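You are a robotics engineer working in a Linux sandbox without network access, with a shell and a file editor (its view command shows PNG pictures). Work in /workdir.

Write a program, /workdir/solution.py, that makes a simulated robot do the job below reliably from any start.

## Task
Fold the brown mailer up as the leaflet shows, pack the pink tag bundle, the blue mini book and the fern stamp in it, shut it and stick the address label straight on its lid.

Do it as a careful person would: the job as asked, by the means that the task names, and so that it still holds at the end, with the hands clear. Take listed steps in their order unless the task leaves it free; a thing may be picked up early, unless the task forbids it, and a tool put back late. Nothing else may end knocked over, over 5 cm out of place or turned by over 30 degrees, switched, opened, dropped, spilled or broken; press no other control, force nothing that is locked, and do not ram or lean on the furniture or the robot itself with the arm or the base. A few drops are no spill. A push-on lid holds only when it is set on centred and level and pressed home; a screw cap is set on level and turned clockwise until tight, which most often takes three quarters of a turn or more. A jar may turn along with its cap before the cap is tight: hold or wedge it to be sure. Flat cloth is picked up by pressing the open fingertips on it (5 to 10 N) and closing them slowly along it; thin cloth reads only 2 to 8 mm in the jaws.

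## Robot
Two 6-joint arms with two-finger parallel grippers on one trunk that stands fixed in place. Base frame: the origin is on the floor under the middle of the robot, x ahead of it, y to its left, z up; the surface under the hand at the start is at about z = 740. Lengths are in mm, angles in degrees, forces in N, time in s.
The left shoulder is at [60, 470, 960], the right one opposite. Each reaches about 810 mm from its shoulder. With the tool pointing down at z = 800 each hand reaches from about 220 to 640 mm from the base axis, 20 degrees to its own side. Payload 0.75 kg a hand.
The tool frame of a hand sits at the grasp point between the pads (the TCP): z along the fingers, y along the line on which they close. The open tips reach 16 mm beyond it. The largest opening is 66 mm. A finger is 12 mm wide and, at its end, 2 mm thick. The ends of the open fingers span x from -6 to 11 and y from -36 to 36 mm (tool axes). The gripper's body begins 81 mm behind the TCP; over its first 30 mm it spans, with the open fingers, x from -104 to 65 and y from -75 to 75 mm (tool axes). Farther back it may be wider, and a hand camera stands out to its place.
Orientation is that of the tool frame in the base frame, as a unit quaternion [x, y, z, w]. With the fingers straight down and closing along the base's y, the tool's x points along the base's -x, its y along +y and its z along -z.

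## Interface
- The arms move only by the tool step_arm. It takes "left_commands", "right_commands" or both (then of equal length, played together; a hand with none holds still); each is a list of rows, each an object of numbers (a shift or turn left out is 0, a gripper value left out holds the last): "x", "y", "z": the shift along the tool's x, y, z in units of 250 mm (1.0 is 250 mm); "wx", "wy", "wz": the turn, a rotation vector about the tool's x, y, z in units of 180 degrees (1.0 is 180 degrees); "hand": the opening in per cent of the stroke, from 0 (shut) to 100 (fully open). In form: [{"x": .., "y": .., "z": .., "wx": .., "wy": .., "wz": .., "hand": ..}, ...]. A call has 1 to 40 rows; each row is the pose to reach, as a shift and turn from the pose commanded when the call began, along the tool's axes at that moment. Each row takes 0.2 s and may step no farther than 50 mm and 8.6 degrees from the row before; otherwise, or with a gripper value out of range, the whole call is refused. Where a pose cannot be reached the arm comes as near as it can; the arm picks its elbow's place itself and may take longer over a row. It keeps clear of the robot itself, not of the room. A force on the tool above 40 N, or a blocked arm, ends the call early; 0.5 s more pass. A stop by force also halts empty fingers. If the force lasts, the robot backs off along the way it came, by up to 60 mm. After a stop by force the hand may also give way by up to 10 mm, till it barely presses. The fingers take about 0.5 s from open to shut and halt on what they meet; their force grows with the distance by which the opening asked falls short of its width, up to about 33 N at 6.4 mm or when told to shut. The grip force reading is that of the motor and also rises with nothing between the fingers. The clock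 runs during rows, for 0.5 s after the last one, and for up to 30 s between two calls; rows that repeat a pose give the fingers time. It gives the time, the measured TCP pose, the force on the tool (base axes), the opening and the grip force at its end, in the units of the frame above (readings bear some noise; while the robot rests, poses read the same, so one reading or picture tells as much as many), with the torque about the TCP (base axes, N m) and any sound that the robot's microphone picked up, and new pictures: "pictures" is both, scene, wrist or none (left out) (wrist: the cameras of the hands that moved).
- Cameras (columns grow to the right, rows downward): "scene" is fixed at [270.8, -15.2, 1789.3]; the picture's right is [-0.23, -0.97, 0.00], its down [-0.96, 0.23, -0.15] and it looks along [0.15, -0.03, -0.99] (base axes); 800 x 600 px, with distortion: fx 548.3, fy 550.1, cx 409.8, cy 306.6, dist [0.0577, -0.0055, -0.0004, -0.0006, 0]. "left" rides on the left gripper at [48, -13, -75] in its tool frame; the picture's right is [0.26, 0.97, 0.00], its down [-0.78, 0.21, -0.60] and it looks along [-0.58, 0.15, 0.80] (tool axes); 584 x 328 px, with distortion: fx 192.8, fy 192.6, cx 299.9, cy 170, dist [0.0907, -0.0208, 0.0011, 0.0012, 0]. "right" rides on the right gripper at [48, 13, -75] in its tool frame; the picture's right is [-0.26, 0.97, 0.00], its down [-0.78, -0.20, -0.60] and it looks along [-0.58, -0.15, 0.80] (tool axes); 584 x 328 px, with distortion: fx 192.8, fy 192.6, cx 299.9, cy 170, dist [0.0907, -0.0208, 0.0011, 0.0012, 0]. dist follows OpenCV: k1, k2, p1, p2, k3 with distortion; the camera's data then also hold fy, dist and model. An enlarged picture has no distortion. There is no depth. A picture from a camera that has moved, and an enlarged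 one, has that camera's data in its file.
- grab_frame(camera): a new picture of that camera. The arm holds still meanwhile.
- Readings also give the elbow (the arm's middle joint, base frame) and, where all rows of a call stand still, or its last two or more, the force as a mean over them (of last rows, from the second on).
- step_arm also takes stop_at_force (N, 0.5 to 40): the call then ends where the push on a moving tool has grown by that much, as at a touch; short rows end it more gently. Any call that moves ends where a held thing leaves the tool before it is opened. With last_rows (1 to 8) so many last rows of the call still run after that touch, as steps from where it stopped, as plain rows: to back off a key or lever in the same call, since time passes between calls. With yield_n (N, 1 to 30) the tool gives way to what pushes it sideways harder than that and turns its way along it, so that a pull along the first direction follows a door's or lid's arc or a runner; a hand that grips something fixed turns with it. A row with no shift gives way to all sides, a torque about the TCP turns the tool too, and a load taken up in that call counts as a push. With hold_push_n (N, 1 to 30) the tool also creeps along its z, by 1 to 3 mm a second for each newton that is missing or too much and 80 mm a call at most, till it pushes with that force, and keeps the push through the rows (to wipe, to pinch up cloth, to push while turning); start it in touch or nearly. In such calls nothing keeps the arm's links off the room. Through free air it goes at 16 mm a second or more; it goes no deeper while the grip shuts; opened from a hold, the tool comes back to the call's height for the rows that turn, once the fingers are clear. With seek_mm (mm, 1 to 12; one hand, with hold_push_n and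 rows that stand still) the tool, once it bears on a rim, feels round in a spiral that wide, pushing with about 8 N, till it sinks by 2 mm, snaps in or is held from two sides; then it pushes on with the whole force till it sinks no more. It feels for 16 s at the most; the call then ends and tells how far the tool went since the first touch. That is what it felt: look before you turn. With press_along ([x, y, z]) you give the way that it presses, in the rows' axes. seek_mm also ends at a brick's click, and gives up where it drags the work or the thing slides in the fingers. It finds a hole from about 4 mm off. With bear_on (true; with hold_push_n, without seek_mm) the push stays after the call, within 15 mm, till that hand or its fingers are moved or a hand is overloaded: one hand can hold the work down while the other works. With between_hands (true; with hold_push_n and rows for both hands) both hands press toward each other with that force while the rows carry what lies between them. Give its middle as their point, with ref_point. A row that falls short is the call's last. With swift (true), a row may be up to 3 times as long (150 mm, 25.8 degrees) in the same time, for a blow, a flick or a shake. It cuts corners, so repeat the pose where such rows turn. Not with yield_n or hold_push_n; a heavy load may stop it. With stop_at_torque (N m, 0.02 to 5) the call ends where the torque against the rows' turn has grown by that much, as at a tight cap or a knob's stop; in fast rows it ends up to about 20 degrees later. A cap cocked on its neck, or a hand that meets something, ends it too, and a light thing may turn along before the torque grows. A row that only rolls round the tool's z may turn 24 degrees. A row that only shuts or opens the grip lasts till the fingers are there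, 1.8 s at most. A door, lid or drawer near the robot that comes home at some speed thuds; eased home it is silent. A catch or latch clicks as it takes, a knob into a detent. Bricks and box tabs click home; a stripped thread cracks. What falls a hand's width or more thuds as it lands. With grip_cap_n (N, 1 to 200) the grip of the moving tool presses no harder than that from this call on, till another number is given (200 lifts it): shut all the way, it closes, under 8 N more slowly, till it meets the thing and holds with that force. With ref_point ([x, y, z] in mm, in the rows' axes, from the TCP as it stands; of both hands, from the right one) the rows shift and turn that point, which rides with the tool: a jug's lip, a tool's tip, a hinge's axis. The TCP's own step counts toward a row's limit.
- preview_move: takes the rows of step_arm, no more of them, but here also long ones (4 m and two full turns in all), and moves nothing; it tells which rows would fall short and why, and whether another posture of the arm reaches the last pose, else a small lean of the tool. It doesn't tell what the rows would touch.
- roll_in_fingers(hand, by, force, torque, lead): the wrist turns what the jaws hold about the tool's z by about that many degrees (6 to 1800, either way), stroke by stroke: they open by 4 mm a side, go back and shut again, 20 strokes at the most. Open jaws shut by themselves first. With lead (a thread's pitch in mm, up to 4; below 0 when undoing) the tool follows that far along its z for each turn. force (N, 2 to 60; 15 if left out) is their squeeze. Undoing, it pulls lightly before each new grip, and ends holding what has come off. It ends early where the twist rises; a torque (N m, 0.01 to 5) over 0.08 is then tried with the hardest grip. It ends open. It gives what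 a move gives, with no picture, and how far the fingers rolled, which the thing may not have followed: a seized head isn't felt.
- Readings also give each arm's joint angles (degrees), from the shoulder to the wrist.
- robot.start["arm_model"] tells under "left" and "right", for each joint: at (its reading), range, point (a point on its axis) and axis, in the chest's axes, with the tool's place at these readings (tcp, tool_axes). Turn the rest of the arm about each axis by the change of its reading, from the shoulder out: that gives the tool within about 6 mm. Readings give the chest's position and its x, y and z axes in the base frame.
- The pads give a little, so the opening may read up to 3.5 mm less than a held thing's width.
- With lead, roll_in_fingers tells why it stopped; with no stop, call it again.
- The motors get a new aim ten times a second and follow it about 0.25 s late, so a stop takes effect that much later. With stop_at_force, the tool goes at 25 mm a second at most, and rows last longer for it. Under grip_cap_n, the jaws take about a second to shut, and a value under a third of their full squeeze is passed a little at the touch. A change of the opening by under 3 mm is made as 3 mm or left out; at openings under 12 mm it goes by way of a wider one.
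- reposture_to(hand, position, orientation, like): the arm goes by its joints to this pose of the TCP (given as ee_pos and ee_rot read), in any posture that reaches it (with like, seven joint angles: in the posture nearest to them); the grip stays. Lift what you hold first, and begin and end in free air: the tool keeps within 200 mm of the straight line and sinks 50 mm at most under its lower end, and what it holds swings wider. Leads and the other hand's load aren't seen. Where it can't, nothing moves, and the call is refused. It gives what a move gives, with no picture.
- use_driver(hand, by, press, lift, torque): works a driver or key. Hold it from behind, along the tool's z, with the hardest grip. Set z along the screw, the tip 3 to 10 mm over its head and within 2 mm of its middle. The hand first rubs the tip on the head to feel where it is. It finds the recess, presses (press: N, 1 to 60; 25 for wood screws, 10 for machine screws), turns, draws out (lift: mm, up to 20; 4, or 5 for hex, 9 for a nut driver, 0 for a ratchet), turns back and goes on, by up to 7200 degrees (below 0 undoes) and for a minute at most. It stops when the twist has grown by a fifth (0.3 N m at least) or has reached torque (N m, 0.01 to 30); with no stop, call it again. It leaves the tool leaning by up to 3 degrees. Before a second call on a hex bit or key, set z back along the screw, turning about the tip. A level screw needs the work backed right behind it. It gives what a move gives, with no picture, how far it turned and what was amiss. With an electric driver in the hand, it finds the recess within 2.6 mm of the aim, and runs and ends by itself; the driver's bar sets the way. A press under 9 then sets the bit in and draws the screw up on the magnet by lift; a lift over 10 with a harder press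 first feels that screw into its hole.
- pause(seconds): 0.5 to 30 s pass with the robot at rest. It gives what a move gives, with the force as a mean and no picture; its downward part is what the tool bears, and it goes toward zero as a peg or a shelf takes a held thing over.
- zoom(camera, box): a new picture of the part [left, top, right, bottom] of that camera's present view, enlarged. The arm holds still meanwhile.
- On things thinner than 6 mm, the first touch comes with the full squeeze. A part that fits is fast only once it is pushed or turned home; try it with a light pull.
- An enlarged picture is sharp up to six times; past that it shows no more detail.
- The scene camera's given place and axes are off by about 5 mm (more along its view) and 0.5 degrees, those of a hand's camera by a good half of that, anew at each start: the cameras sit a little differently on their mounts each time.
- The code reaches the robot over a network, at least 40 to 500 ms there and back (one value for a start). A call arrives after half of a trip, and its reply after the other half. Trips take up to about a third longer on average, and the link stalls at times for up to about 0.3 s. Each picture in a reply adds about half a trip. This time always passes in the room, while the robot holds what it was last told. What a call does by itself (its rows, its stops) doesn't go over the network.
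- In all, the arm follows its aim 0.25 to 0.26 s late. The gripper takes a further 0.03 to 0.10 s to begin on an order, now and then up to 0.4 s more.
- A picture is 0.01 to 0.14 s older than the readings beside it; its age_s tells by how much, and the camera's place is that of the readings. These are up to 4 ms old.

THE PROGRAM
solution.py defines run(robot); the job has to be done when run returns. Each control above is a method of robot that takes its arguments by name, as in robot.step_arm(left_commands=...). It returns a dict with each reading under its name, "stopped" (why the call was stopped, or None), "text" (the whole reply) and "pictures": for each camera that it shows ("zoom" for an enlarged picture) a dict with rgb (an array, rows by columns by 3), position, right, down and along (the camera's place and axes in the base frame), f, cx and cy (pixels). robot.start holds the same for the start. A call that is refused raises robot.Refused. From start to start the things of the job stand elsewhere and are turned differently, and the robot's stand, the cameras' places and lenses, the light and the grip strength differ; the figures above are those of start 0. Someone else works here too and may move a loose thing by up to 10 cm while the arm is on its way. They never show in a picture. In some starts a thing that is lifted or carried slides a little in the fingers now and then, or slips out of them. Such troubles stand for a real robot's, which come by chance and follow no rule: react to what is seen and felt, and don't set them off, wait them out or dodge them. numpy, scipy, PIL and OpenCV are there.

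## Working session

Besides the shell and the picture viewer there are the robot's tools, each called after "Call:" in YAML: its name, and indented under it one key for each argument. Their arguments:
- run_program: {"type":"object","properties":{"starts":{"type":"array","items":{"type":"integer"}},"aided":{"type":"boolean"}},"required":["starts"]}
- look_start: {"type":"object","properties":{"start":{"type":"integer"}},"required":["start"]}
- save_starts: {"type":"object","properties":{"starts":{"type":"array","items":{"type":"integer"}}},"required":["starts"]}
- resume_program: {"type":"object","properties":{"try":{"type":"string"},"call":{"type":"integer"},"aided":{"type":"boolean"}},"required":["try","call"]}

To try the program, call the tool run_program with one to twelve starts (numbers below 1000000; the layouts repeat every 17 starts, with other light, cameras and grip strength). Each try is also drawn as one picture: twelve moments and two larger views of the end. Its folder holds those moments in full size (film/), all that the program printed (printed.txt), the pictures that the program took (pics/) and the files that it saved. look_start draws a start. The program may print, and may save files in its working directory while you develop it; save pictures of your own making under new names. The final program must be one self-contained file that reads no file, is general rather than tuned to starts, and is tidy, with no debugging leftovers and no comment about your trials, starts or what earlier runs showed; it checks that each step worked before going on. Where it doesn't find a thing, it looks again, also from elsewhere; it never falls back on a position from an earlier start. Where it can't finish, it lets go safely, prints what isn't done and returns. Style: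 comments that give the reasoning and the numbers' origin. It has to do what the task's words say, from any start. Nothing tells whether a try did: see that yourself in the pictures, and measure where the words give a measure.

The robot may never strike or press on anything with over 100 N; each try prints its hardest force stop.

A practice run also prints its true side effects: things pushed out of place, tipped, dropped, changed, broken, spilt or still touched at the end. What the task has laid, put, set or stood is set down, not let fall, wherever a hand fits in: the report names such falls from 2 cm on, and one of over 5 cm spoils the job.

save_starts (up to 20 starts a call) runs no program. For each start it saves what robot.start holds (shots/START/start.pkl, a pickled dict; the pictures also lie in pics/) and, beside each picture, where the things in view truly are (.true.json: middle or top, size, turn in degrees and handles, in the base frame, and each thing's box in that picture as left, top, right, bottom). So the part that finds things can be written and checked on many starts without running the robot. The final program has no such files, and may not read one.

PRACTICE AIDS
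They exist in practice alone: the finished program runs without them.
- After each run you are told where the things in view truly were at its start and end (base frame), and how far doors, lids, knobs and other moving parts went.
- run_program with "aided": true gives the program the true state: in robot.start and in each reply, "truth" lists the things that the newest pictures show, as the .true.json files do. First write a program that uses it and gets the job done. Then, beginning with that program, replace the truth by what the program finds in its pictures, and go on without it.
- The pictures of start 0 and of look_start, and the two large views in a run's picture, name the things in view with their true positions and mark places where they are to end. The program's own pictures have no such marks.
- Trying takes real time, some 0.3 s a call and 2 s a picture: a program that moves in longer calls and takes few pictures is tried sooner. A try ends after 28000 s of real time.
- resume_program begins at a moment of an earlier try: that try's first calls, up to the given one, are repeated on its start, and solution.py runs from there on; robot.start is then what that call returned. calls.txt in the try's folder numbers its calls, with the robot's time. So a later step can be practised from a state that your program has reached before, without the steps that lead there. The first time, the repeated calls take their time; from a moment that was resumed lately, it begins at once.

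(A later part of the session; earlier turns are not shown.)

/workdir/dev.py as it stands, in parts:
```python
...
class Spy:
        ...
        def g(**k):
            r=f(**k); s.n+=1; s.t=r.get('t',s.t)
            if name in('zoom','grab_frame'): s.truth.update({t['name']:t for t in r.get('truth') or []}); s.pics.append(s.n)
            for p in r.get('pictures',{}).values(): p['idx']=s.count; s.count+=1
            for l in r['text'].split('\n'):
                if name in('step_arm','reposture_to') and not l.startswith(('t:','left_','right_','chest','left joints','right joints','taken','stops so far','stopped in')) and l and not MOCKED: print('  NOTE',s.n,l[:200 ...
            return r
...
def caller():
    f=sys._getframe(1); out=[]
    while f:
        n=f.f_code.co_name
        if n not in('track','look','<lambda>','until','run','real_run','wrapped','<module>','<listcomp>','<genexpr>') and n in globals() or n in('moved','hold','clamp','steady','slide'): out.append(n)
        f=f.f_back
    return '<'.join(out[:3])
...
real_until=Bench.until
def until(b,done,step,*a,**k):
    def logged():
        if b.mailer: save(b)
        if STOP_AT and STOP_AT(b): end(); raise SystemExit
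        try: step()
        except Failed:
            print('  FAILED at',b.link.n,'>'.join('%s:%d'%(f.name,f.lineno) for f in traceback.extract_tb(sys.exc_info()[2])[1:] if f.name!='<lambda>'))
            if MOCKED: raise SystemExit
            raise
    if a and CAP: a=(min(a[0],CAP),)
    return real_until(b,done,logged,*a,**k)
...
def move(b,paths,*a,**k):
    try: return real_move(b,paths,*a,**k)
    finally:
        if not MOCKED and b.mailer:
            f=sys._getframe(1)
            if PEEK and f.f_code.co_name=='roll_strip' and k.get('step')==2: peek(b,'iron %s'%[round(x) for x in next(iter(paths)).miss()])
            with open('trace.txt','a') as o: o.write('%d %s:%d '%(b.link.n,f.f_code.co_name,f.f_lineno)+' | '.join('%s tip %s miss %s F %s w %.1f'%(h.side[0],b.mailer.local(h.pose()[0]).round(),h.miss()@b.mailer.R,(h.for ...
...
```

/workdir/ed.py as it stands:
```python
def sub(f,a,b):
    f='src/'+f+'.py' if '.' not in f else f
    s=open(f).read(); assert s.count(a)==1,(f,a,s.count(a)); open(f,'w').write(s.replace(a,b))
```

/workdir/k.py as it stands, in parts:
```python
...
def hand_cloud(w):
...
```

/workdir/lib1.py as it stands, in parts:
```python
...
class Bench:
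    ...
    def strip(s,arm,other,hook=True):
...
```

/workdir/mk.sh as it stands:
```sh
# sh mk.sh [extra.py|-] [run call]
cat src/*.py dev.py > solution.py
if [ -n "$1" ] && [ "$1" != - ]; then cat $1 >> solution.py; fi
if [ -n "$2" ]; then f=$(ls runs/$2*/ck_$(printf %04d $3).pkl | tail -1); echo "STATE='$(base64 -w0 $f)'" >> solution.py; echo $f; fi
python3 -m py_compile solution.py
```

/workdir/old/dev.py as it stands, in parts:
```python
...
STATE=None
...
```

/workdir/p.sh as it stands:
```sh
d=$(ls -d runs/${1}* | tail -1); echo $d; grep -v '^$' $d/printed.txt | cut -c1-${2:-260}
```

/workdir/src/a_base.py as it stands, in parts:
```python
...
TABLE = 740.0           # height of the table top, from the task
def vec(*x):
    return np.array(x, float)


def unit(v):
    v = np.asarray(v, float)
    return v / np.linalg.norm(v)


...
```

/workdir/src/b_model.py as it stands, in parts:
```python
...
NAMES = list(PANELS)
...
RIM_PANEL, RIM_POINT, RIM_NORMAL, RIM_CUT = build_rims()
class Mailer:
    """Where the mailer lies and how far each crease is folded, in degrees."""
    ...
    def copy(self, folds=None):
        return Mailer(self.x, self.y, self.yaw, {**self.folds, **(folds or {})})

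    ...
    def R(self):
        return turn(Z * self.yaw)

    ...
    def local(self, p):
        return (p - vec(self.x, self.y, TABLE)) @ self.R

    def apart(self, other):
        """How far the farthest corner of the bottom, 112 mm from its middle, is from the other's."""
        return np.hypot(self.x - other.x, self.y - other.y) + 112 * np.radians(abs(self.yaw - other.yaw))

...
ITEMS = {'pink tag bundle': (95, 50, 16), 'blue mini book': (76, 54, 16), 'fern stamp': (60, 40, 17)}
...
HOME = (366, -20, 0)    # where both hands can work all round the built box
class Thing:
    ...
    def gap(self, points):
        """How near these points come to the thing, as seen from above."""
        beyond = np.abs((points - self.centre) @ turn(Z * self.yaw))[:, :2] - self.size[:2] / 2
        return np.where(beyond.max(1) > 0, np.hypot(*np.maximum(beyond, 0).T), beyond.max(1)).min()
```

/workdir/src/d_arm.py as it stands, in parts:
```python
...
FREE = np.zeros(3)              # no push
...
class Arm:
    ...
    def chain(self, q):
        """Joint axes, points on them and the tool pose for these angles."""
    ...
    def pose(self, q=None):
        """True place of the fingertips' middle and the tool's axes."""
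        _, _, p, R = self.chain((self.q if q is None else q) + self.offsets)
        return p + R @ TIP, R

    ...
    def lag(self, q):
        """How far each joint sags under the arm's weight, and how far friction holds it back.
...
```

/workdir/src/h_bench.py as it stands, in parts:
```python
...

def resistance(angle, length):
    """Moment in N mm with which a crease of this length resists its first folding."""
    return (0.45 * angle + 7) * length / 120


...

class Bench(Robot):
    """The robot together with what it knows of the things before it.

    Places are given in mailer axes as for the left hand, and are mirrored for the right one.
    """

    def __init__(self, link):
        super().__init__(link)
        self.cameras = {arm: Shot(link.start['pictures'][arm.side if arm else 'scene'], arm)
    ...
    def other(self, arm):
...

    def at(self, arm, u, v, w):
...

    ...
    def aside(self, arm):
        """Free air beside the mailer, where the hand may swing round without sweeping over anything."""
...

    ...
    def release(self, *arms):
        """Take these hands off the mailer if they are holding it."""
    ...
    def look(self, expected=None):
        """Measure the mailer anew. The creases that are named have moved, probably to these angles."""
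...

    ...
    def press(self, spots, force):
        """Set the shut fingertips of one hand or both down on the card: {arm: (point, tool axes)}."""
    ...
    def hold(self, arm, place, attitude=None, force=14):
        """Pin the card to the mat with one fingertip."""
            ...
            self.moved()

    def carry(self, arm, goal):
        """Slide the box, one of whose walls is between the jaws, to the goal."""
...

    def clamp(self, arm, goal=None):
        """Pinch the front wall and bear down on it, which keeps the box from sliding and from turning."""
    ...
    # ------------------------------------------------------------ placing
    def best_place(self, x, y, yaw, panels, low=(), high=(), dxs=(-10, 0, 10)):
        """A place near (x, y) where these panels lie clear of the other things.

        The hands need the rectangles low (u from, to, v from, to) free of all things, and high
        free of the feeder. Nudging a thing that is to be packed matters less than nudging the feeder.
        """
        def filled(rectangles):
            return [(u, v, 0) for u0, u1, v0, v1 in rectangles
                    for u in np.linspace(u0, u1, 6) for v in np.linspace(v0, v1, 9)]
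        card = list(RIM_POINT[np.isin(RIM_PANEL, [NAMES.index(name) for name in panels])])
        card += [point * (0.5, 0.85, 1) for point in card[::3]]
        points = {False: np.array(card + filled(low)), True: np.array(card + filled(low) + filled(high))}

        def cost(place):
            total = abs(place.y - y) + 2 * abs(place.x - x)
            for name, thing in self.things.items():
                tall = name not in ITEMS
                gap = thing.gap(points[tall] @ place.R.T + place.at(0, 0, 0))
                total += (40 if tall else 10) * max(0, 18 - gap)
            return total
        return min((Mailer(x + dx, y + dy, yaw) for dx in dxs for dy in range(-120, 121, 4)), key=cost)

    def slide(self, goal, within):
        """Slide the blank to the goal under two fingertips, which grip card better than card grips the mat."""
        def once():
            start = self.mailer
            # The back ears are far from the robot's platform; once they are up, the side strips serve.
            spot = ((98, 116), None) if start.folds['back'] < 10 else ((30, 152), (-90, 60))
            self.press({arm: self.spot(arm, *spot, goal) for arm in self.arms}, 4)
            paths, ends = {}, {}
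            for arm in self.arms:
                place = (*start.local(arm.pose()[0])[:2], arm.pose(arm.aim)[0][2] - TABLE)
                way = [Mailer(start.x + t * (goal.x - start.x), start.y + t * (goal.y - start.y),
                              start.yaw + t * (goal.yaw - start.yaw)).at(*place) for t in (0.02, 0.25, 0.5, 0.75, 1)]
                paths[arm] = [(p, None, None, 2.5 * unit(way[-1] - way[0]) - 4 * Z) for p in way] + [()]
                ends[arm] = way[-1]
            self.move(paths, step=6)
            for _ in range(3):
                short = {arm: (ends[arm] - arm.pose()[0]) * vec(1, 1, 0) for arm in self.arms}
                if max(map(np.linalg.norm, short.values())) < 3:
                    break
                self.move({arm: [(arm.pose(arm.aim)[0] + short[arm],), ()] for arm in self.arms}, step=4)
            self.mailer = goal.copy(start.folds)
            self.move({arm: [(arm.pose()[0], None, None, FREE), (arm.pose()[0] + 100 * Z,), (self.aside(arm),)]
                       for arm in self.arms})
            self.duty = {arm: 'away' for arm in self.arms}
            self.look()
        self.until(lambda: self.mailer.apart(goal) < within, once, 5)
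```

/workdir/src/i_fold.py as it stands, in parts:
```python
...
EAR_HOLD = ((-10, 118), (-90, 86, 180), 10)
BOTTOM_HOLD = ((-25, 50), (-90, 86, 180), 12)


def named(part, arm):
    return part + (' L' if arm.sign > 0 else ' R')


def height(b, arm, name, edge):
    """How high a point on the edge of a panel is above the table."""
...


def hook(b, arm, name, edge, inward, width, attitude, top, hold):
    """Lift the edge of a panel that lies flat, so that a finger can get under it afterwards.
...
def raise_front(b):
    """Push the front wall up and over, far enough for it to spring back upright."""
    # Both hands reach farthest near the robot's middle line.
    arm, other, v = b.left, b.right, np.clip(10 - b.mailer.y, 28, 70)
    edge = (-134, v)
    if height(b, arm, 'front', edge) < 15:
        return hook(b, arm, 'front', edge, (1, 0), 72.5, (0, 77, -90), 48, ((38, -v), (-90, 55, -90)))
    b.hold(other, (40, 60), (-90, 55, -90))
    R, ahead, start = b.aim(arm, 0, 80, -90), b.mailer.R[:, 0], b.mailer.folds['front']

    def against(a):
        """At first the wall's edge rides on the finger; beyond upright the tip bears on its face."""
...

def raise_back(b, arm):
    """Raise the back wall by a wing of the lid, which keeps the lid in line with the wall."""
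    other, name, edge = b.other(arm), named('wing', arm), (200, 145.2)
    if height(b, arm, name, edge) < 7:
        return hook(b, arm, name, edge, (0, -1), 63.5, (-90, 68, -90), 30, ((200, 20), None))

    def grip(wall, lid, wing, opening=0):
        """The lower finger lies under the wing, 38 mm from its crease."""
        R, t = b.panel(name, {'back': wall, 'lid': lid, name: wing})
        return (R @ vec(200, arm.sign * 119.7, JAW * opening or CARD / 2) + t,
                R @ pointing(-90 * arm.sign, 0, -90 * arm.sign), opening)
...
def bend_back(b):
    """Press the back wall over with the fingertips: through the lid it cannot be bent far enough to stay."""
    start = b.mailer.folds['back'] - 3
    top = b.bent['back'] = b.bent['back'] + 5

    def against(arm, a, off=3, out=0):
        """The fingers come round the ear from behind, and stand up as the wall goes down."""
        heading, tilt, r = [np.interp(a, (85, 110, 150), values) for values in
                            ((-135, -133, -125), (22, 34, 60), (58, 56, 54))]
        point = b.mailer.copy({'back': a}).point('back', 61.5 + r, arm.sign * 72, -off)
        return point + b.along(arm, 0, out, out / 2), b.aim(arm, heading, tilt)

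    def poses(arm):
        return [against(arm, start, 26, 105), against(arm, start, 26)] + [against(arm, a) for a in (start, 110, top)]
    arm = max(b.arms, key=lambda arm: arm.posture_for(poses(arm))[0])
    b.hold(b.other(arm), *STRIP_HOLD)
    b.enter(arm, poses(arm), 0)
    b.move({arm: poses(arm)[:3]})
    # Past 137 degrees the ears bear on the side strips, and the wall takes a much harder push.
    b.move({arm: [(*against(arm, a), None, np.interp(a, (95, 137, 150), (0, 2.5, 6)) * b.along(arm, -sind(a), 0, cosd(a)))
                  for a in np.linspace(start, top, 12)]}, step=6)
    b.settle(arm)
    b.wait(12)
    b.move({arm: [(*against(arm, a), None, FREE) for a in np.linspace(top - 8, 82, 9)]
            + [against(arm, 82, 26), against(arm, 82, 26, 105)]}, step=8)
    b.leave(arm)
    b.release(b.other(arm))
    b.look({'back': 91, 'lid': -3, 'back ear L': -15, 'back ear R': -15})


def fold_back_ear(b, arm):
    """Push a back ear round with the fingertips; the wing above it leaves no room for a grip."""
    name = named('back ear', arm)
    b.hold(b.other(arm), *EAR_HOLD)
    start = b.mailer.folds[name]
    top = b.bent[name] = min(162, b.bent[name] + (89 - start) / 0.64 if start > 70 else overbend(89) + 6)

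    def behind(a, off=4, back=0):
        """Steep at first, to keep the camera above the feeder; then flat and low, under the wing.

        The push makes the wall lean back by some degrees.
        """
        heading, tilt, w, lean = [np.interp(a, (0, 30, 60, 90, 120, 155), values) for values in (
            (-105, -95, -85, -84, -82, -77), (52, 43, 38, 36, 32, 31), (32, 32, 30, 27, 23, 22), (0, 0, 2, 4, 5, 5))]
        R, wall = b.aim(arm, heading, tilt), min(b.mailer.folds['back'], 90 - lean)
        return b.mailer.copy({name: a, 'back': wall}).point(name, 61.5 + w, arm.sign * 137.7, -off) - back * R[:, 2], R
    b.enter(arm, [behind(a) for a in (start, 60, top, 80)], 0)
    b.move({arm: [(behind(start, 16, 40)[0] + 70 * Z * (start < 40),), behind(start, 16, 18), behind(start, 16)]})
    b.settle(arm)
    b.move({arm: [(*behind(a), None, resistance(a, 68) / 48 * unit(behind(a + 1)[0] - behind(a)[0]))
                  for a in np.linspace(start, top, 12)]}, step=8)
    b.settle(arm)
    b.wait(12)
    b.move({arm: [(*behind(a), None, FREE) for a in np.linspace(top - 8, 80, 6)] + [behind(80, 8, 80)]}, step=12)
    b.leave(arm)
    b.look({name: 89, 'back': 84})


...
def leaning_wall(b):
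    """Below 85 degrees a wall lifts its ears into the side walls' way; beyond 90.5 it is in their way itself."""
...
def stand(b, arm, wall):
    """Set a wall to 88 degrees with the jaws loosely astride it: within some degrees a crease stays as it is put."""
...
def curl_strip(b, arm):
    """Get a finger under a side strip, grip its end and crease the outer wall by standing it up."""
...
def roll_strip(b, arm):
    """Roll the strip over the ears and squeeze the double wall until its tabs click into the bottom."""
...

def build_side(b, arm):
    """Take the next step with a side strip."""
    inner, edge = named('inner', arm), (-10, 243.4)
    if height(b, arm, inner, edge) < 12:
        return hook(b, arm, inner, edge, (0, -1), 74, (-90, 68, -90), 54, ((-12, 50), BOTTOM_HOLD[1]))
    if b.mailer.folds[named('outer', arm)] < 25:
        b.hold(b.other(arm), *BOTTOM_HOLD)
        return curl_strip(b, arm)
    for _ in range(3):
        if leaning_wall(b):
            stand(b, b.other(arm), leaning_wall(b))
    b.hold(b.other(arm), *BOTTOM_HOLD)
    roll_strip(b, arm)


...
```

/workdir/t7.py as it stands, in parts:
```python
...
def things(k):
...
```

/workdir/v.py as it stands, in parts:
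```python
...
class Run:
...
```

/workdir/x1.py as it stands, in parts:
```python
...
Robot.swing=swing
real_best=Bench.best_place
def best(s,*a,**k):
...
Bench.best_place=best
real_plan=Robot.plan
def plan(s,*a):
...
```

```bash
cd /workdir && PYTHONPATH=. python3 - <<'EOF'
from ed import sub
s=open('src/h_bench.py').read()
a=s.index('    def slide(')
s=s[:a]+'''    def slide(self, goal):
        """Slide the blank toward the goal under two fingertips, which grip card better than card grips the mat."""
        start = self.mailer
        # The back ears are far from the robot's platform; once they are up, the side strips serve.
        spot = ((98, 116), None) if start.folds['back'] < 10 else ((30, 152), (-90, 60))
        self.press({arm: self.spot(arm, *spot, goal) for arm in self.arms}, 4)
        paths, ends = {}, {}
        for arm in self.arms:
            place = (*start.local(arm.pose()[0])[:2], arm.pose(arm.aim)[0][2] - TABLE)
            way = [Mailer(start.x + t * (goal.x - start.x), start.y + t * (goal.y - start.y),
                          start.yaw + t * (goal.yaw - start.yaw)).at(*place) for t in (0.02, 0.25, 0.5, 0.75, 1)]
            paths[arm] = [(p, None, None, 2.5 * unit(way[-1] - way[0]) - 4 * Z) for p in way] + [()]
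            ends[arm] = way[-1]
        self.move(paths, step=6)
        for _ in range(3):
            short = {arm: (ends[arm] - arm.pose()[0]) * vec(1, 1, 0) for arm in self.arms}
            if max(map(np.linalg.norm, short.values())) < 3:
                break
            self.move({arm: [(arm.pose(arm.aim)[0] + short[arm],), ()] for arm in self.arms}, step=4)
        self.mailer = goal.copy(start.folds)
        self.move({arm: [(arm.pose()[0], None, None, FREE), (arm.pose()[0] + 100 * Z,), (self.aside(arm),)]
                   for arm in self.arms})
        self.duty = {arm: 'away' for arm in self.arms}

    def place(self, goal, slack):
        """Bring the mailer to the goal, unless it is near enough already."""
        def once():
            raised = [arm for arm in self.arms if self.mailer.folds[named('outer', arm)] > 10]
            if raised:
                self.release(*self.arms)
                self.clamp(next(arm for arm in self.arms if arm in self.locked or arm not in raised), goal)
                self.release(*self.arms)
            else:
                self.slide(goal)
            self.look()
        if self.mailer.apart(goal) > slack:
            self.until(lambda: self.mailer.apart(goal) < 0.6 * slack, once, 5)
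'''
s=s.replace('''def resistance(''','''def named(part, arm):
    return part + (' L' if arm.sign > 0 else ' R')


def resistance(''',1)
open('src/h_bench.py','w').write(s)
f='i_fold'
sub(f,'''def named(part, arm):
    return part + (' L' if arm.sign > 0 else ' R')


''','')
sub(f,'''    # Both hands reach farthest near the robot's middle line.
''','''    # From x = 395 on, the hand at the wall's edge clears the robot's platform.
    b.place(b.best_place(412, -10, 0, NAMES, dxs=(0, 10)), 15)
    # Both hands reach farthest near the robot's middle line.
''')
sub(f,'''def raise_back(b, arm):
    """Raise the back wall by a wing of the lid, which keeps the lid in line with the wall."""
''','''def raise_back(b):
    """Raise the back wall by a wing of the lid, which keeps the lid in line with the wall."""
    # At x = 322 the lid is within reach, and a hand at the side walls still clears the platform.
    b.place(b.best_place(322, -10, 1, [name for name in NAMES if not name.startswith('front')]), 16)
    arm = b.left if b.mailer.y > -40 else b.right
''')
sub(f,'''    start = b.mailer.folds['back'] - 3
''','''    b.place(b.best_place(322, b.mailer.y, 1, STRIPS), 40)
    start = b.mailer.folds['back'] - 3
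''')
sub(f,'''def fold_back_ear(b, arm):''','''def hold_for_ear(b, arm):
    """The hand that comes behind the right back ear needs room beside the feeder."""
    b.place(b.best_place(322, -5, 1, STRIPS, high=[(60, 170, -262, -200)]), 22)
    b.hold(b.other(arm), *EAR_HOLD)


def fold_back_ear(b, arm):''')
s=open('src/i_fold.py').read()
s=s.replace("""ear', arm)
    b.hold(b.other(arm), *EAR_HOLD)""","""ear', arm)
    hold_for_ear(b, arm)""")
s=s.replace("BOTTOM_HOLD = ((-25, 50), (-90, 86, 180), 12)\n","BOTTOM_HOLD = ((-25, 50), (-90, 86, 180), 14)\nSTRIPS = ('inner L', 'inner R')\n")
a=s.index('def build_side')
s=s[:a]+'''def side_place(b):
    """Where the mailer leaves room for the work on the next side strip."""
    if not b.locked:
        return b.best_place(322, np.clip(b.mailer.y, -30, 30), 0, STRIPS, low=[(-55, 10, 246, 285)])
    if len(b.locked) == 1:
        return b.best_place(330, 25, 0, ('bottom', 'outer R', 'inner R'), high=[(-60, 15, -350, -246)])
    return Mailer(*HOME)


def build_side(b, arm):
    """Take the next step with a side strip."""
    inner, edge = named('inner', arm), (-10, 243.4)
    if height(b, arm, inner, edge) < 12 and b.mailer.folds[named('outer', arm)] < 25:
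        b.place(side_place(b), 22)
        return hook(b, arm, inner, edge, (0, -1), 74, (-90, 68, -90), 54, ((-12, 50), BOTTOM_HOLD[1]))
    if b.mailer.folds[named('outer', arm)] < 25:
        b.hold(b.other(arm), *BOTTOM_HOLD)
        return curl_strip(b, arm)
    b.place(side_place(b), 60)
    for _ in range(3):
        if leaning_wall(b):
            stand(b, b.other(arm), leaning_wall(b))
    b.hold(b.other(arm), *BOTTOM_HOLD)
    roll_strip(b, arm)
    if arm in b.locked:
        b.carry(arm, side_place(b))
        b.release(arm)
        b.look()


def fold_box(b):
    """The leaflet's first four steps: front and back wall, ears, outer walls, inner walls."""
    def fold(name):
        return b.mailer.folds[name]
    b.until(lambda: fold('front') > (75 if b.bent['front'] > 162 else 84.5), lambda: raise_front(b), 9)
    b.until(lambda: fold('back') > 60, lambda: raise_back(b), 9)
    b.until(lambda: fold('back') > 86 or b.bent['back'] > 159, lambda: bend_back(b))
    for arm in b.arms:
        for name, step in ((named('back ear', arm), fold_back_ear), (named('front ear', arm), fold_front_ear)):
            b.until(lambda: fold(name) > (75 if b.bent[name] > 159 else 84), lambda: step(b, arm), 5)
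    for arm in b.arms:
        b.until(lambda: arm in b.locked, lambda: build_side(b, arm), 10)
'''
open('src/i_fold.py','w').write(s)
sub('dev.py',"""def until(b,done,step,*a,**k):
""","""def until(b,done,step,*a,**k):
    if STATE and b.mailer and b.mailer.folds['back ear L']>60 and {'raise_front','raise_back','bend_back'}&set(step.__code__.co_names): return
    if STATE and b.mailer and b.mailer.folds['outer L']>30 and 'step' in step.__code__.co_freevars: return
""")
EOF
sh mk.sh x1.py; python3 mock.py 2 9 2>&1 | grep -v '^     \|^  from' | uniq | tail -32; sh mk.sh - 055_start2 534
```

```text
place (412, -10, 0) 412 -6
place (322, -10, 1) 322 -10
MOCK call 159 move<move<bend_back left limit [  28.   66.   51.   63.   93. -122.]
place (322, -5, 1) 322 7
MOCK call 203 move<move<fold_back_ear right feeder 4
place (322, -5, 1) 322 7
place (322, np.int64(-10), 0) 322 -10
place (330, 25, 0) 330 81
MOCK call 453 move<move<roll_strip hands near 12.0
place (330, 25, 0) 330 81
MOCK call 492 move<move<roll_strip hands near 12.0
MOCK call 651 move<move<stick_label right platform [ 183. -327.  838.]
MOCK call 672 move<move<stick_label right platform [189. -50. 839.]
The mailer is folded, packed, shut and labelled.

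start 2 t 1344 calls 702
place (412, -10, 0) 412 -82
place (322, -10, 1) 322 -82
MOCK call 141 move<move<raise_back right limit [ -13.   18.  128. -108. -102.   32.]
place (322, -82, 1) 322 -82
place (322, -5, 1) 322 -77
place (322, np.int64(-30), 0) 312 -78
MOCK call 348 move<move<roll_strip hands near 12.0
place (330, 25, 0) 330 25
The mailer is folded, packed, shut and labelled.

start 9 t 1359 calls 702
runs/055_start2/ck_0534.pkl
```

```bash
cd /workdir && PYTHONPATH=. python3 - <<'EOF'
from ed import sub
s=open('src/h_bench.py').read()
a=s.index('    def best_place('); e=s.index('    def slide(')
s=s[:a]+s[e:]
s=s.replace('''class Bench(Robot):''','''class Site:
    """Where the mailer should lie for a step: near a given place, with these panels clear of the other things.

    The hands need the rectangles low (u from, to, v from, to) free of all things, and high free of the feeder.
    """

    def __init__(self, things, near, panels, low=(), high=(), dxs=(-10, 0, 10)):
        def filled(rectangles):
            return [(u, v, 0) for u0, u1, v0, v1 in rectangles
                    for u in np.linspace(u0, u1, 6) for v in np.linspace(v0, v1, 9)]
        card = list(RIM_POINT[np.isin(RIM_PANEL, [NAMES.index(name) for name in panels])])
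        card += [point * (0.5, 0.85, 1) for point in card[::3]]
        self.things, self.low, self.high = things, np.array(card + filled(low)), np.array(card + filled(low + high))
        x, y, yaw = near
        self.goal = min((Mailer(x + dx, y + dy, yaw) for dx in dxs for dy in range(-120, 121, 4)),
                        key=lambda place: abs(place.y - y) + 2 * abs(place.x - x) + 30 * self.crowding(place))

    def crowding(self, place):
        """By how much things are nearer than 18 mm. Nudging one that is to be packed matters the least."""
        def short(thing, points):
            return max(0, 18 - thing.gap(points @ place.R.T + place.at(0, 0, 0)))
        return sum(short(thing, self.low) / 2 if name in ITEMS else short(thing, self.high)
                   for name, thing in self.things.items())

    def suits(self, place, slack):
        return place.apart(self.goal) < slack and self.crowding(place) < self.crowding(self.goal) + slack / 3


class Bench(Robot):''')
open('src/h_bench.py','w').write(s)
f='h_bench'
sub(f,'''    def place(self, goal, slack):
        """Bring the mailer to the goal, unless it is near enough already."""''','''    def place(self, site, slack):
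        """Bring the mailer to the site, unless it is near enough already."""''')
sub(f,"arm not in raised), goal)","arm not in raised), site.goal)")
sub(f,"self.slide(goal)","self.slide(site.goal)")
sub(f,'''        if self.mailer.apart(goal) > slack:
            self.until(lambda: self.mailer.apart(goal) < 0.6 * slack, once, 5)''','''        if not site.suits(self.mailer, slack):
            self.until(lambda: site.suits(self.mailer, 0.7 * slack), once, 5)''')
f='i_fold'
sub(f,"b.best_place(412, -10, 0, NAMES, dxs=(0, 10))","Site(b.things, (412, -10, 0), NAMES, dxs=(0, 10))")
sub(f,"b.best_place(322, -10, 1, [name for name in NAMES if not name.startswith('front')]), 16","Site(b.things, (322, -10, 1), [name for name in NAMES if not name.startswith('front')]), 20")
sub(f,"b.best_place(322, b.mailer.y, 1, STRIPS)","Site(b.things, (322, -10, 1), STRIPS)")
sub(f,"b.best_place(322, -5, 1, STRIPS, high=[(60, 170, -262, -200)]), 22","Site(b.things, (322, -5, 1), STRIPS, high=((60, 170, -262, -200),)), 26")
s=open('src/i_fold.py').read()
a=s.index('def side_place'); e=s.index('def build_side')
s=s[:a]+'''def side_site(b):
    """Where the mailer leaves room for the work on the next side strip, or for what follows the last."""
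    if not b.locked:
        return Site(b.things, (322, np.clip(b.mailer.y, -30, 30), 0), STRIPS, low=((-55, 10, 246, 285),))
    if len(b.locked) == 1:
        return Site(b.things, (330, 25, 0), ('bottom', 'outer R', 'inner R'), high=((-60, 15, -350, -246),))
    return Site(b.things, HOME, ('bottom',))


'''+s[e:]
s=s.replace("side_place(b), 22","side_site(b), 26").replace("side_place(b), 60","side_site(b), 60").replace("side_place(b))","side_site(b).goal)")
open('src/i_fold.py','w').write(s)
s=open('x1.py').read()
a=s.index('real_best='); e=s.index('real_plan=')
s=s[:a]+'''real_slide=Bench.slide
def slide(s,g):
    print('slide',caller(),g.x,g.y); real_slide(s,g)
Bench.slide=slide
'''+s[e:]
open('x1.py','w').write(s)
EOF
sh mk.sh x1.py; python3 mock.py 2 9 2>&1 | grep -v '^     \|^  from' | uniq | tail -32; sh mk.sh - 055_start2 534
```

```text
slide slide<raise_front<fold_box 412 -6
slide slide<raise_back<fold_box 322 -10
MOCK call 159 move<move<bend_back left limit [  28.   66.   51.   63.   93. -122.]
slide slide<hold_for_ear<fold_back_ear 322 7
MOCK call 466 move<move<roll_strip hands near 12.0
MOCK call 505 move<move<roll_strip hands near 12.0
MOCK call 664 move<move<stick_label right platform [ 183. -327.  838.]
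MOCK call 685 move<move<stick_label right platform [189. -50. 839.]
The mailer is folded, packed, shut and labelled.

start 2 t 1367 calls 715
slide slide<raise_front<fold_box 412 -82
slide slide<raise_back<fold_box 322 -82
MOCK call 141 move<move<raise_back right limit [ -13.   18.  128. -108. -102.   32.]
MOCK call 348 move<move<roll_strip hands near 12.0
The mailer is folded, packed, shut and labelled.

start 9 t 1359 calls 702
runs/055_start2/ck_0534.pkl
```

Call:
resume_program:
  try: "055_start2"
  call: 534
  aided: true

```text
start 2: the program ran to its end; ended at 1640 s after 419 calls; force stops 0; side effects: none; picture: runs/060_start2/film.png
truly, at the start (base frame, mm): brown mailer middle [288.0, 17.0, 741.0], turned -87.0 degrees; pink tag bundle middle [434.0, 333.0, 748.0], turned -90.0 degrees; brown mailer inside top [292.0, 17.0, 743.0], turned -87.0 degrees; blue mini book middle [545.0, 329.0, 748.0], turned 68.0 degrees; fern stamp middle [336.0, 392.0, 748.0], turned -90.0 degrees; address label middle [378.0, -333.0, 815.0], turned -109.0 degrees; brown mailer right outer wall middle [295.0, -113.0, 741.0], turned to 0.0 degrees (shut 90.0, open 0.0); brown mailer front wall middle [191.0, 11.0, 741.0], turned to 0.0 degrees (shut 90.0, open 0.0); brown mailer back wall middle [386.0, 22.0, 741.0], turned to -0.0 degrees (shut 90.0, open 0.0); brown mailer right front ear middle [198.0, -106.0, 741.0], turned to -0.0 degrees (shut 90.0, open 0.0); brown mailer right back ear middle [391.0, -96.0, 741.0], turned to 0.0 degrees (shut 90.0, open 0.0); brown mailer right wall top middle [297.0, -153.0, 741.0], turned to 0.0 degrees (shut 90.0, open 0.0); brown mailer left outer wall middle [281.0, 146.0, 741.0], turned to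 0.0 degrees (shut 90.0, open 0.0); brown mailer right inner wall middle [299.0, -192.0, 741.0], turned to 0.0 degrees (shut 90.0, open 0.0); brown mailer left front ear middle [185.0, 129.0, 741.0], turned to -0.0 degrees (shut 90.0, open 0.0); brown mailer left back ear middle [379.0, 139.0, 741.0], turned to 0.0 degrees (shut 90.0, open 0.0)
truly, at the end (base frame, mm): brown mailer middle [374.0, -23.0, 741.0], turned -90.0 degrees; address label middle [378.0, -333.0, 815.0], turned -109.0 degrees; label feeder middle [414.0, -345.0, 777.0], turned -109.0 degrees; brown mailer right wall top middle [374.0, -113.0, 815.0], turned to 81.1 degrees (shut 90.0, open 0.0); brown mailer left wall top middle [374.0, 67.0, 815.0], turned to 81.3 degrees (shut 90.0, open 0.0); brown mailer right outer wall middle [374.0, -116.0, 778.0], turned to 89.7 degrees (shut 90.0, open 0.0); brown mailer left front ear middle [339.0, 67.0, 777.0], turned to 89.6 degrees (shut 90.0, open 0.0); brown mailer left outer wall middle [374.0, 71.0, 778.0], turned to 89.7 degrees (shut 90.0, open 0.0); brown mailer right inner wall middle [374.0, -109.0, 780.0], turned to 98.3 degrees (shut 90.0, open 0.0); brown mailer left inner wall middle [374.0, 63.0, 780.0], turned to 98.1 degrees (shut 90.0, open 0.0); brown mailer right lid wing middle [376.0, -100.0, 785.0], turned to 100.1 degrees (shut 90.0, open 0.0); brown mailer lid middle [375.0, -23.0, 812.0], turned to 91.5 degrees (shut 90.0, open 0.0); brown mailer front wall middle [312.0, -23.0, 778.0], turned to 89.4 degrees (shut 90.0, open 0.0); brown mailer tuck flap middle [315.0, -23.0, 777.0], turned to 88.1 degrees (shut 90.0, open 0.0); brown mailer back wall middle [435.0, -23.0, 778.0], turned to 90.7 degrees (shut 90.0,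 open 0.0)
truly, parts that move: brown mailer right outer wall turns from 90 (shut) to 0 (open) degrees: 0 at the start, 0 to 90.4 on the way, 89.7 at the end; brown mailer front wall turns from 90 (shut) to 0 (open) degrees: 0 at the start, 0 to 90 on the way, 89.4 at the end; brown mailer back wall turns from 90 (shut) to 0 (open) degrees: -0 at the start, -0 to 90.7 on the way, 90.7 at the end; brown mailer right front ear turns from 90 (shut) to 0 (open) degrees: -0 at the start, -0 to 90.2 on the way, 89.6 at the end; brown mailer right back ear turns from 90 (shut) to 0 (open) degrees: 0 at the start, 0 to 90.3 on the way, 89.6 at the end; brown mailer right wall top turns from 90 (shut) to 0 (open) degrees: 0 at the start, -1.3 to 98.3 on the way, 81.1 at the end; brown mailer left outer wall turns from 90 (shut) to 0 (open) degrees: 0 at the start, 0 to 91.6 on the way, 89.7 at the end; brown mailer right inner wall turns from 90 (shut) to 0 (open) degrees: 0 at the start, 0 to 106.3 on the way, 98.3 at the end
```

```bash
cd /workdir; sh p.sh 060 190 | grep -v 'moved<\|find_'
```

```text
runs/060_start2
552 1022s stand<build_side<fold_box: F=87 B=86 lid=-3 FeL=88 BeL=87? oL=48 iL=22 FeR=86? BeR=86 @306,15,-1.8
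  569 peek iron [0, -1, 4] F=86 B=86 lid=-4 FeL=112 BeL=106 oL=92 tL=66 iL=35 FeR=86 BeR=86 @306,14,-1.8 tilt 0
575 1060s roll_strip<build_side<fold_box: F=86 B=84 FeL=90 BeL=90 oL=90 tL=68 iL=51 FeR=86 BeR=86? @306,14,-1.8
  NOTE 581 heard: click, click
583 1069s roll_strip<build_side<fold_box: F=87 B=87 FeL=90 BeL=90 oL=90 tL=82 iL=99 FeR=85 BeR=86? @307,16,-1.8
593 1085s build_side<fold_box: F=88 B=88 lid=-2 FeL=90 BeL=90 oL=90 tL=81 iL=98 FeR=85? BeR=86? @328,81,-0.8
633 1134s hook<build_side<fold_box: F=89 B=88 FeL=90 BeL=90 oL=90 tL=81 iL=98 FeR=85? BeR=86? iR=16 @327,82,-0.8
655 1175s curl_strip<build_side<fold_box: F=88 B=88 FeL=90 BeL=90 oL=90 tL=81 iL=98 FeR=86 BeR=86 oR=42 tR=5? iR=20? @326,80,-0.8
  663 peek iron [0, -1, 4] F=88 B=89 lid=-2 FeL=90 BeL=90 oL=90 tL=81 iL=98 FeR=90 BeR=90 oR=90 tR=63 iR=23 @326,81,-0.8 tilt 0
669 1200s roll_strip<build_side<fold_box: F=88 B=88 FeL=90? BeL=90? oL=90 tL=81 iL=98 FeR=90 BeR=90 oR=90 tR=80 iR=36 @326,81,-0.8
  NOTE 676 heard: click, click
678 1210s roll_strip<build_side<fold_box: F=89 B=89 FeL=90 BeL=90? oL=87 tL=78 iL=98 FeR=90 BeR=90 oR=90 tR=81 iR=100 @328,76,-0.8
688 1226s build_side<fold_box: F=89 B=89 FeL=90? BeL=90? oL=90 tL=81 iL=98? FeR=90 BeR=90 oR=90 tR=81 iR=98 @369,-23,0.2
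692 check_item pink tag bundle (array([432., 332., 748.]), -90) None
  699 grip 49.7 miss [ 0.  -0.9  0.9]
702 1244s pack: F=90 B=89 FeL=90 BeL=90 oL=90 tL=81 iL=98 FeR=90? BeR=90? oR=90? tR=81? iR=98? @369,-23,0.2
715 1263s pack: F=91 B=89 FeL=90 BeL=90? oL=90 tL=81 iL=98 FeR=90 BeR=90? oR=90 tR=81 iR=98 @369,-24,0.2
719 check_item blue mini book (array([543., 329., 748.]), 68) None
  722 grip 53.5 miss [-1.4  0.7 -2.1]
725 1278s pack: F=89 B=89 FeL=90 BeL=90 oL=90 tL=81 iL=98 FeR=90? BeR=90? oR=90? tR=81? iR=98? @369,-24,0.2
738 1297s pack: F=91 B=89 FeL=90 BeL=90? oL=90 tL=81 iL=98 FeR=90 BeR=90? oR=90 tR=81 iR=98 @369,-24,0.2
742 check_item fern stamp (array([334., 391., 748.]), -90) None
  750 grip 39.4 miss [-0.3 -1.6  0.5]
753 1316s pack: F=89 B=89 FeL=90 BeL=90 oL=90 tL=81 iL=98 FeR=90? BeR=90? oR=90? tR=81? iR=98? @369,-24,0.2
764 1333s pack: F=91 B=89 FeL=90 BeL=90? oL=90 tL=81 iL=98 FeR=90 BeR=90? oR=90 tR=81 iR=98 @369,-24,0.2
  770 grip 2.3 miss [-1.3 -0.9 -1.7]
793 1372s fold_flap<shut_box: F=89 B=89 flap=60? FeL=90 BeL=90? oL=90 tL=81 iL=98 FeR=90 BeR=90 oR=90 tR=81 iR=98 @369,-24,-0.8
811 1405s fold_wing<shut_box: F=89 B=89 flap=60? FeL=90 BeL=90? wL=100? oL=89 tL=81 iL=98 FeR=90 BeR=90 oR=90 tR=81 iR=98 @369,-25,-0.8
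  816 grip 2.3 miss [0.6 0.4 0.9]
837 1455s fold_wing<shut_box: F=90 B=89 flap=60? FeL=90 BeL=90 wL=100 oL=90 tL=81 iL=98 FeR=90 BeR=90? wR=100? oR=90 tR=81 iR=98 @370,-24,-0.8
845 1465s shut_box: F=91 B=89 lid=-6 flap=60? FeL=90 BeL=90? wL=100 oL=90 tL=81 iL=98 FeR=90 BeR=90? wR=100 oR=90 tR=81 iR=98 @369,-24,-0.8
861 1493s shut_lid<shut_box: F=89 B=90 lid=63 flap=106 FeL=90 BeL=90? wL=100 oL=90 tL=81 iL=98 FeR=90? BeR=90? wR=100 oR=90 tR=81 iR=98? @372,-23,0.2
875 1512s shut_lid<shut_box: F=89 B=91 lid=92 flap=88 FeL=90 BeL=90? wL=100 oL=90 tL=81 iL=98 FeR=90 BeR=90? wR=100 oR=90 tR=81 iR=98 @372,-23,0.2
  NOTE 878 right hand out of reach, approached as far as the arm can: row 4 (row 4: the arm would meet the robot's body; short by 18.0 mm and 0.0 degrees)
  NOTE 879 right hand out of reach, approached as far as the arm can: row 2 (row 2: the arm would meet the robot's body; short by 5.0 mm and 0.0 degrees)
881 check_label address label (array([ 378., -334.,  815.]), -19) None
  887 grip 0.0 miss [-2.9 -8.  36.7]
890 1534s stick_label: F=89 B=91 lid=92 flap=88 FeL=90 BeL=90? wL=100 oL=90 tL=81 iL=98 FeR=90 BeR=90? wR=100 oR=90 tR=81 iR=98 @372,-23,0.2
label in hand {'name': 'address label', 'centre': [378.0, -333.0, 815.0], 'size': [60.0, 90.0, 0.0], 'yaw': -109.0, 'tilt': 0, 'foot_top_z': [814.0, 816.0]} [356.5 -45.2 918.3]
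932 1593s smooth_label: F=89 B=91 lid=92 flap=88 FeL=90 BeL=90? wL=100 oL=90 tL=81 iL=98 FeR=90 BeR=90? wR=100 oR=90 tR=81 iR=98 @372,-23,0.2
The mailer is folded, packed, shut and labelled.
```

```bash
cd /workdir && awk '$1>=876 && $1<=892' runs/060_start2/trace.txt | cut -c1-140; cat k.py | head -60; grep -n platform mock.py; python3 - <<'EOF'
import json,glob
for k in range(17):
    T=json.load(open(glob.glob(f'shots/{k}/pics/*scene*.true.json')[0])); T=T if isinstance(T,list) else T.get('things',T)
    for t in T:
        if t['name']=='address label': print(k,t['centre'],t['yaw']+90,end='; ')
EOF
```

```text
878 stick_label:1632 r tip [ -70. -292.  114.] miss [-0.3 -7.2 39.3] F [-1. -3.  3.] w 29.9
879 settle:559 r tip [ -70. -292.  114.] miss [-0.7 -6.9 38.7] F [ 1. -2.  3.] w 29.9
880 settle:559 r tip [ -70. -291.  117.] miss [-0.8 -6.1 42.2] F [ 1. -1. -4.] w 29.9
882 stick_label:1636 r tip [ -28. -308.  118.] miss [-1.2 -8.5 43. ] F [-3. -1.  2.] w 29.9
883 settle:559 r tip [ -30. -308.  108.] miss [-3.3 -7.8 33.5] F [-1. -3.  3.] w 29.9
884 settle:559 r tip [ -30. -307.  103.] miss [-3.2 -7.1 27.6] F [-0. -3.  3.] w 29.9
885 settle:559 r tip [ -31. -305.  106.] miss [-3.5 -5.4 31.1] F [-1. -0. -6.] w 29.9
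886 stick_label:1638 r tip [ -30. -305.  114.] miss [-3.3 -5.4 35. ] F [ 1.  3. -5.] w 29.9
887 grip:875 r tip [ -30. -308.  116.] miss [-2.9 -8.  36.7] F [1. 0. 1.] w 0.0
888 stick_label:1641 r tip [ -38. -303.  168.] miss [-1.8 -6.4 35. ] F [ 3.  2. -2.] w 0.0
891 stick_label:1644 r tip [-13. -26. 197.] miss [ 0.9 -6.4 27.5] F [-2. -5. -0.] w 0.0
892 settle:559 r tip [-15. -27. 191.] miss [-0.9 -7.3 20.9] F [ 1. -0.  3.] w 0.0
exec(open('t5.py').read().split("if __name__")[0])
np.set_printoptions(precision=0,suppress=True,linewidth=200)
st=pickle.load(open('shots/16/start.pkl','rb')); L,Rr=Arm('left',st),Arm('right',st)
def hand_cloud(w):
    P={}
    g=lambda *r:np.stack(np.meshgrid(*[np.linspace(a,b,max(2,int((b-a)/9)+1)) for a,b in r]),-1).reshape(-1,3)
    P['rail']=g((-22,22),(-75,75),(-111,-81)); P['knob']=np.vstack([g((-104,-50),(-25,25),(-111,-81)),g((-50,0),(-12,12),(-111,-81))])
    P['cam']=g((22,65),(-35,35),(-111,-70)); P['base']=g((-35,35),(-38,38),(-230,-111))
    F=[]
    for sg in(1,-1):
        for d in range(24,98,6):
            e=min(d,62); F+=[(x,sg*(w/2+y),16-d) for x in np.linspace(-4-.21*e,8+.4*e,4) for y in(.087*d,min(23,2+.47*e))]
    P['finger']=np.array(F); return P
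EDT={}
for i,n in enumerate(NAMES): EDT[n]=cv2.distanceTransform((FLAT!=i).astype(np.uint8),cv2.DIST_L2,5)/2
def clear(tip,R,opening,M,skip=(),lim=10):
    out={}; Rs,ts=M.frames()
    for part,P in hand_cloud(opening*.66).items():
        W=tip+(P-TIP)@R.T
        for i,n in enumerate(NAMES):
            if part=='finger' and n in skip: continue
            l=(W-ts[i])@Rs[i]; d=np.hypot(EDT[n][flat_cell(l[:,0],l[:,1])],np.maximum(0,abs(l[:,2]-1.5)-1.5)).min()
            if d<lim: out[part+'>'+n]=round(d)
        d=np.hypot(np.maximum(0,W[:,0]-185),np.maximum(0,W[:,2]-833)).min()
        if d<15: out[part+'>platform']=round(d)
    return out
def follow(arm,poses):
    res=[]
    for q in arm.postures(*poses[0][:2]):
        qs=[q]
        for p in poses[1:]:
            q=arm.solve(p[0],p[1],q)
            if q is None: break
            qs.append(q)
        else:
            qs=np.array(qs); res.append('margin %.0f j5 %.0f..%.0f j4 %.0f..%.0f j6 %.0f..%.0f elbow %.0f'%(min(map(arm.margin,qs)),qs[:,4].min(),qs[:,4].max(),qs[:,3].min(),qs[:,3].max(),qs[:,5].min(),qs[:,5].max(),qs[:,2].min()))
    return res
_HC={}
def fast(tip,R,opening,fr,names,skip=()):
    """least clearance of the hand (fingers ignored for panels in skip) -> (value, what)"""
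    if opening not in _HC:
        H=hand_cloud(opening*.66); _HC[opening]=(np.vstack(list(H.values()))-TIP,np.concatenate([[k]*len(v) for k,v in H.items()]))
    P,lab=_HC[opening]; W=tip+P@R.T; best=(99,'')
    for n in names:
        i=NAMES.index(n); l=(W-fr[1][i])@fr[0][i]; d=np.hypot(EDT[n][flat_cell(l[:,0],l[:,1])],np.maximum(0,abs(l[:,2]-1.5)-1.5))
        if n in skip: d=np.where(lab=='finger',d*4,d)
        j=d.argmin(); best=min(best,(d[j],lab[j]+'>'+n))
    d=np.hypot(np.maximum(0,W[:,0]-185),np.maximum(0,W[:,2]-833))-12; best=min(best,(d.min(),'platform'))
    d=W[:,2]-743; best=min(best,(d.min(),'table'))
    return best
51:        if m.any(): warn(a.side+' platform',P[m][0].round(),n)
0 [495.0, -374.0, 815.0] 19.0; 1 [422.0, -306.0, 815.0] -8.0; 2 [378.0, -333.0, 815.0] -19.0; 3 [434.0, -364.0, 815.0] -10.0; 4 [362.0, -446.0, 815.0] -22.0; 5 [403.0, -382.0, 815.0] 30.0; 6 [463.0, -277.0, 815.0] -28.0; 7 [494.0, -429.0, 815.0] 37.0; 8 [412.0, -326.0, 815.0] 9.0; 9 [424.0, -454.0, 815.0] 30.0; 10 [474.0, -335.0, 815.0] 29.0; 11 [415.0, -287.0, 815.0] -3.0; 12 [360.0, -397.0, 815.0] 3.0; 13 [408.0, -386.0, 815.0] 17.0; 14 [356.0, -355.0, 815.0] -1.0; 15 [467.0, -340.0, 815.0] -11.0; 16 [380.0, -379.0, 815.0] 25.0; 
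```

```bash
cd /workdir && sed -n 35,60p mock.py | cut -c1-220; cat > t10.py <<'EOF'
exec(open('v.py').read())
s=open('k.py').read(); exec(s[s.index('def hand_cloud'):s.index('EDT={}')])
r=Run('060_start2'); d=pickle.load(open(r.dir+'/look_0881.pkl','rb')); a=r.arms['right']; q=d['arms']['right']['q']; print(q,a.offsets)
sag,band=a.lag(q); _,pts,p,R=a.chain(q-sag); print(p,R,pts)
for part,P in hand_cloud(30).items():
    W=p+P@R.T; dd=np.hypot(np.maximum(0,W[:,0]-185),np.maximum(0,W[:,2]-833)); print(part,dd.min(),W[dd.argmin()],P[dd.argmin()])
print(d['shots'],len(r.files))
EOF
python3 t10.py; ls runs/060_start2/film
```

```text
            a=s.arms[c]; tcp,R=a.chain(a.q)[2:]; p['position']=tcp+R@s.mount[c][0]; p['right'],p['down'],p['along']=(R@s.mount[c][1]).T
        return p
    def reply(s,cams=()):
        r={'t':round(s.t,1),'stopped':None,'text':'t: 0','pictures':{c:s.pic(c) for c in cams},'truth':s.truth}; s.n+=1
        for h,a in s.arms.items():
            p,R=a.chain(a.q)[2:]
            r.update({h+'_ee_pos':p,h+'_ee_rot':Rot.from_matrix(R).as_quat(),h+'_joint angles':np.insert(a.q,2,0),h+'_gripper_width':a.w,h+'_contact_force':[0,0,0],h+'_grasp_force':0,h+'_mean force':[0,0,0]})
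        return r
    def land(s,a,p,R,like):
        q=a.solve(p+R@TIP,R,like)
        if q is None or a.margin(q)<-3: raise Refused('unreachable %s %s'%(a.side,p))
        if np.abs(q-a.aim).max()>25 and like is a.aim: print('MOCK: joint jump',a.side,(q-a.aim).round())
        P=p+hand_pts(a.w)@R.T; n=s.n+s.n0+1
        if abs(q[4])<9: warn(a.side+' singular',q.round(),n)
        if a.margin(q)<4: warn(a.side+' limit',q.round(),n)
        m=(P[:,0]<190)&(P[:,2]<840)
        if m.any(): warn(a.side+' platform',P[m][0].round(),n)
        if P[:-16,2].min()<762: warn(a.side+' low',P[P[:,2].argmin()].round(),n)
        a.P=P
        lab=s.things.get('address label')
        if lab:
            L=Thing(lab['centre'],wrap(lab['yaw']+90,180),LABEL_SIZE); F=Thing(L.at(38,0),L.yaw,FEEDER_SIZE); Q=np.vstack([P,p+R@TIP]); Q=Q[Q[:,2]<820]
            if len(Q) and F.gap(Q)<5: warn(a.side+' feeder',round(F.gap(Q)),n)
        for nm in ITEMS:
            t=s.things.get(nm); Q=np.vstack([P]+[p+R@(TIP+sg*a.w/2*Y) for sg in(1,-1)]); Q=Q[Q[:,2]<762]
            if t and len(Q) and s.floor(a)<20 and Thing(t['centre'],t['yaw'],t['size']).gap(Q)<8: warn(a.side+' '+nm,round(Thing(t['centre'],t['yaw'],t['size']).gap(Q)),n)
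[  68.2    5.5  164.  -113.5   57.8  -87.3] [-0.   0.2 -0.   0.6 -0.1 -1.3]
[ 289.6 -314.3  867.9] [[-0.   0.5  0.9]
 [ 1.  -0.2  0.1]
 [ 0.2  0.9 -0.5]] [[  60.  -470.1  911.9]
 [  60.  -470.1  959.9]
 [  91.9 -390.5 1253.5]
 [ 106.1 -354.8 1057.2]
 [ 113.3 -337.   959. ]
 [ 205.7 -325.   911.3]]
rail 2.4105307166449848 [ 183.1 -331.   835.4] [-22. -75. -81.]
knob 35.10452192670862 [ 198.9 -421.5  865.2] [-104.  -25.  -91.]
cam 48.97363435079996 [ 211.1 -294.2  874.5] [ 22. -35. -70.]
base 45.19633275346314 [ 174.2 -354.   878.2] [ -35.  -38. -111.]
finger 38.57684015076756 [ 201.3 -332.9  868. ] [-17. -38. -80.]
[(93, 'right', array([  68.2,    5.5,  164. , -113.5,   57.8,  -87.3]))] 103
00_991s.png
01_992s.png
02_992s.png
03_1048s.png
04_1165s.png
05_1190s.png
06_1227s.png
07_1298s.png
08_1373s.png
09_1456s.png
10_1513s.png
11_1640s.png
```

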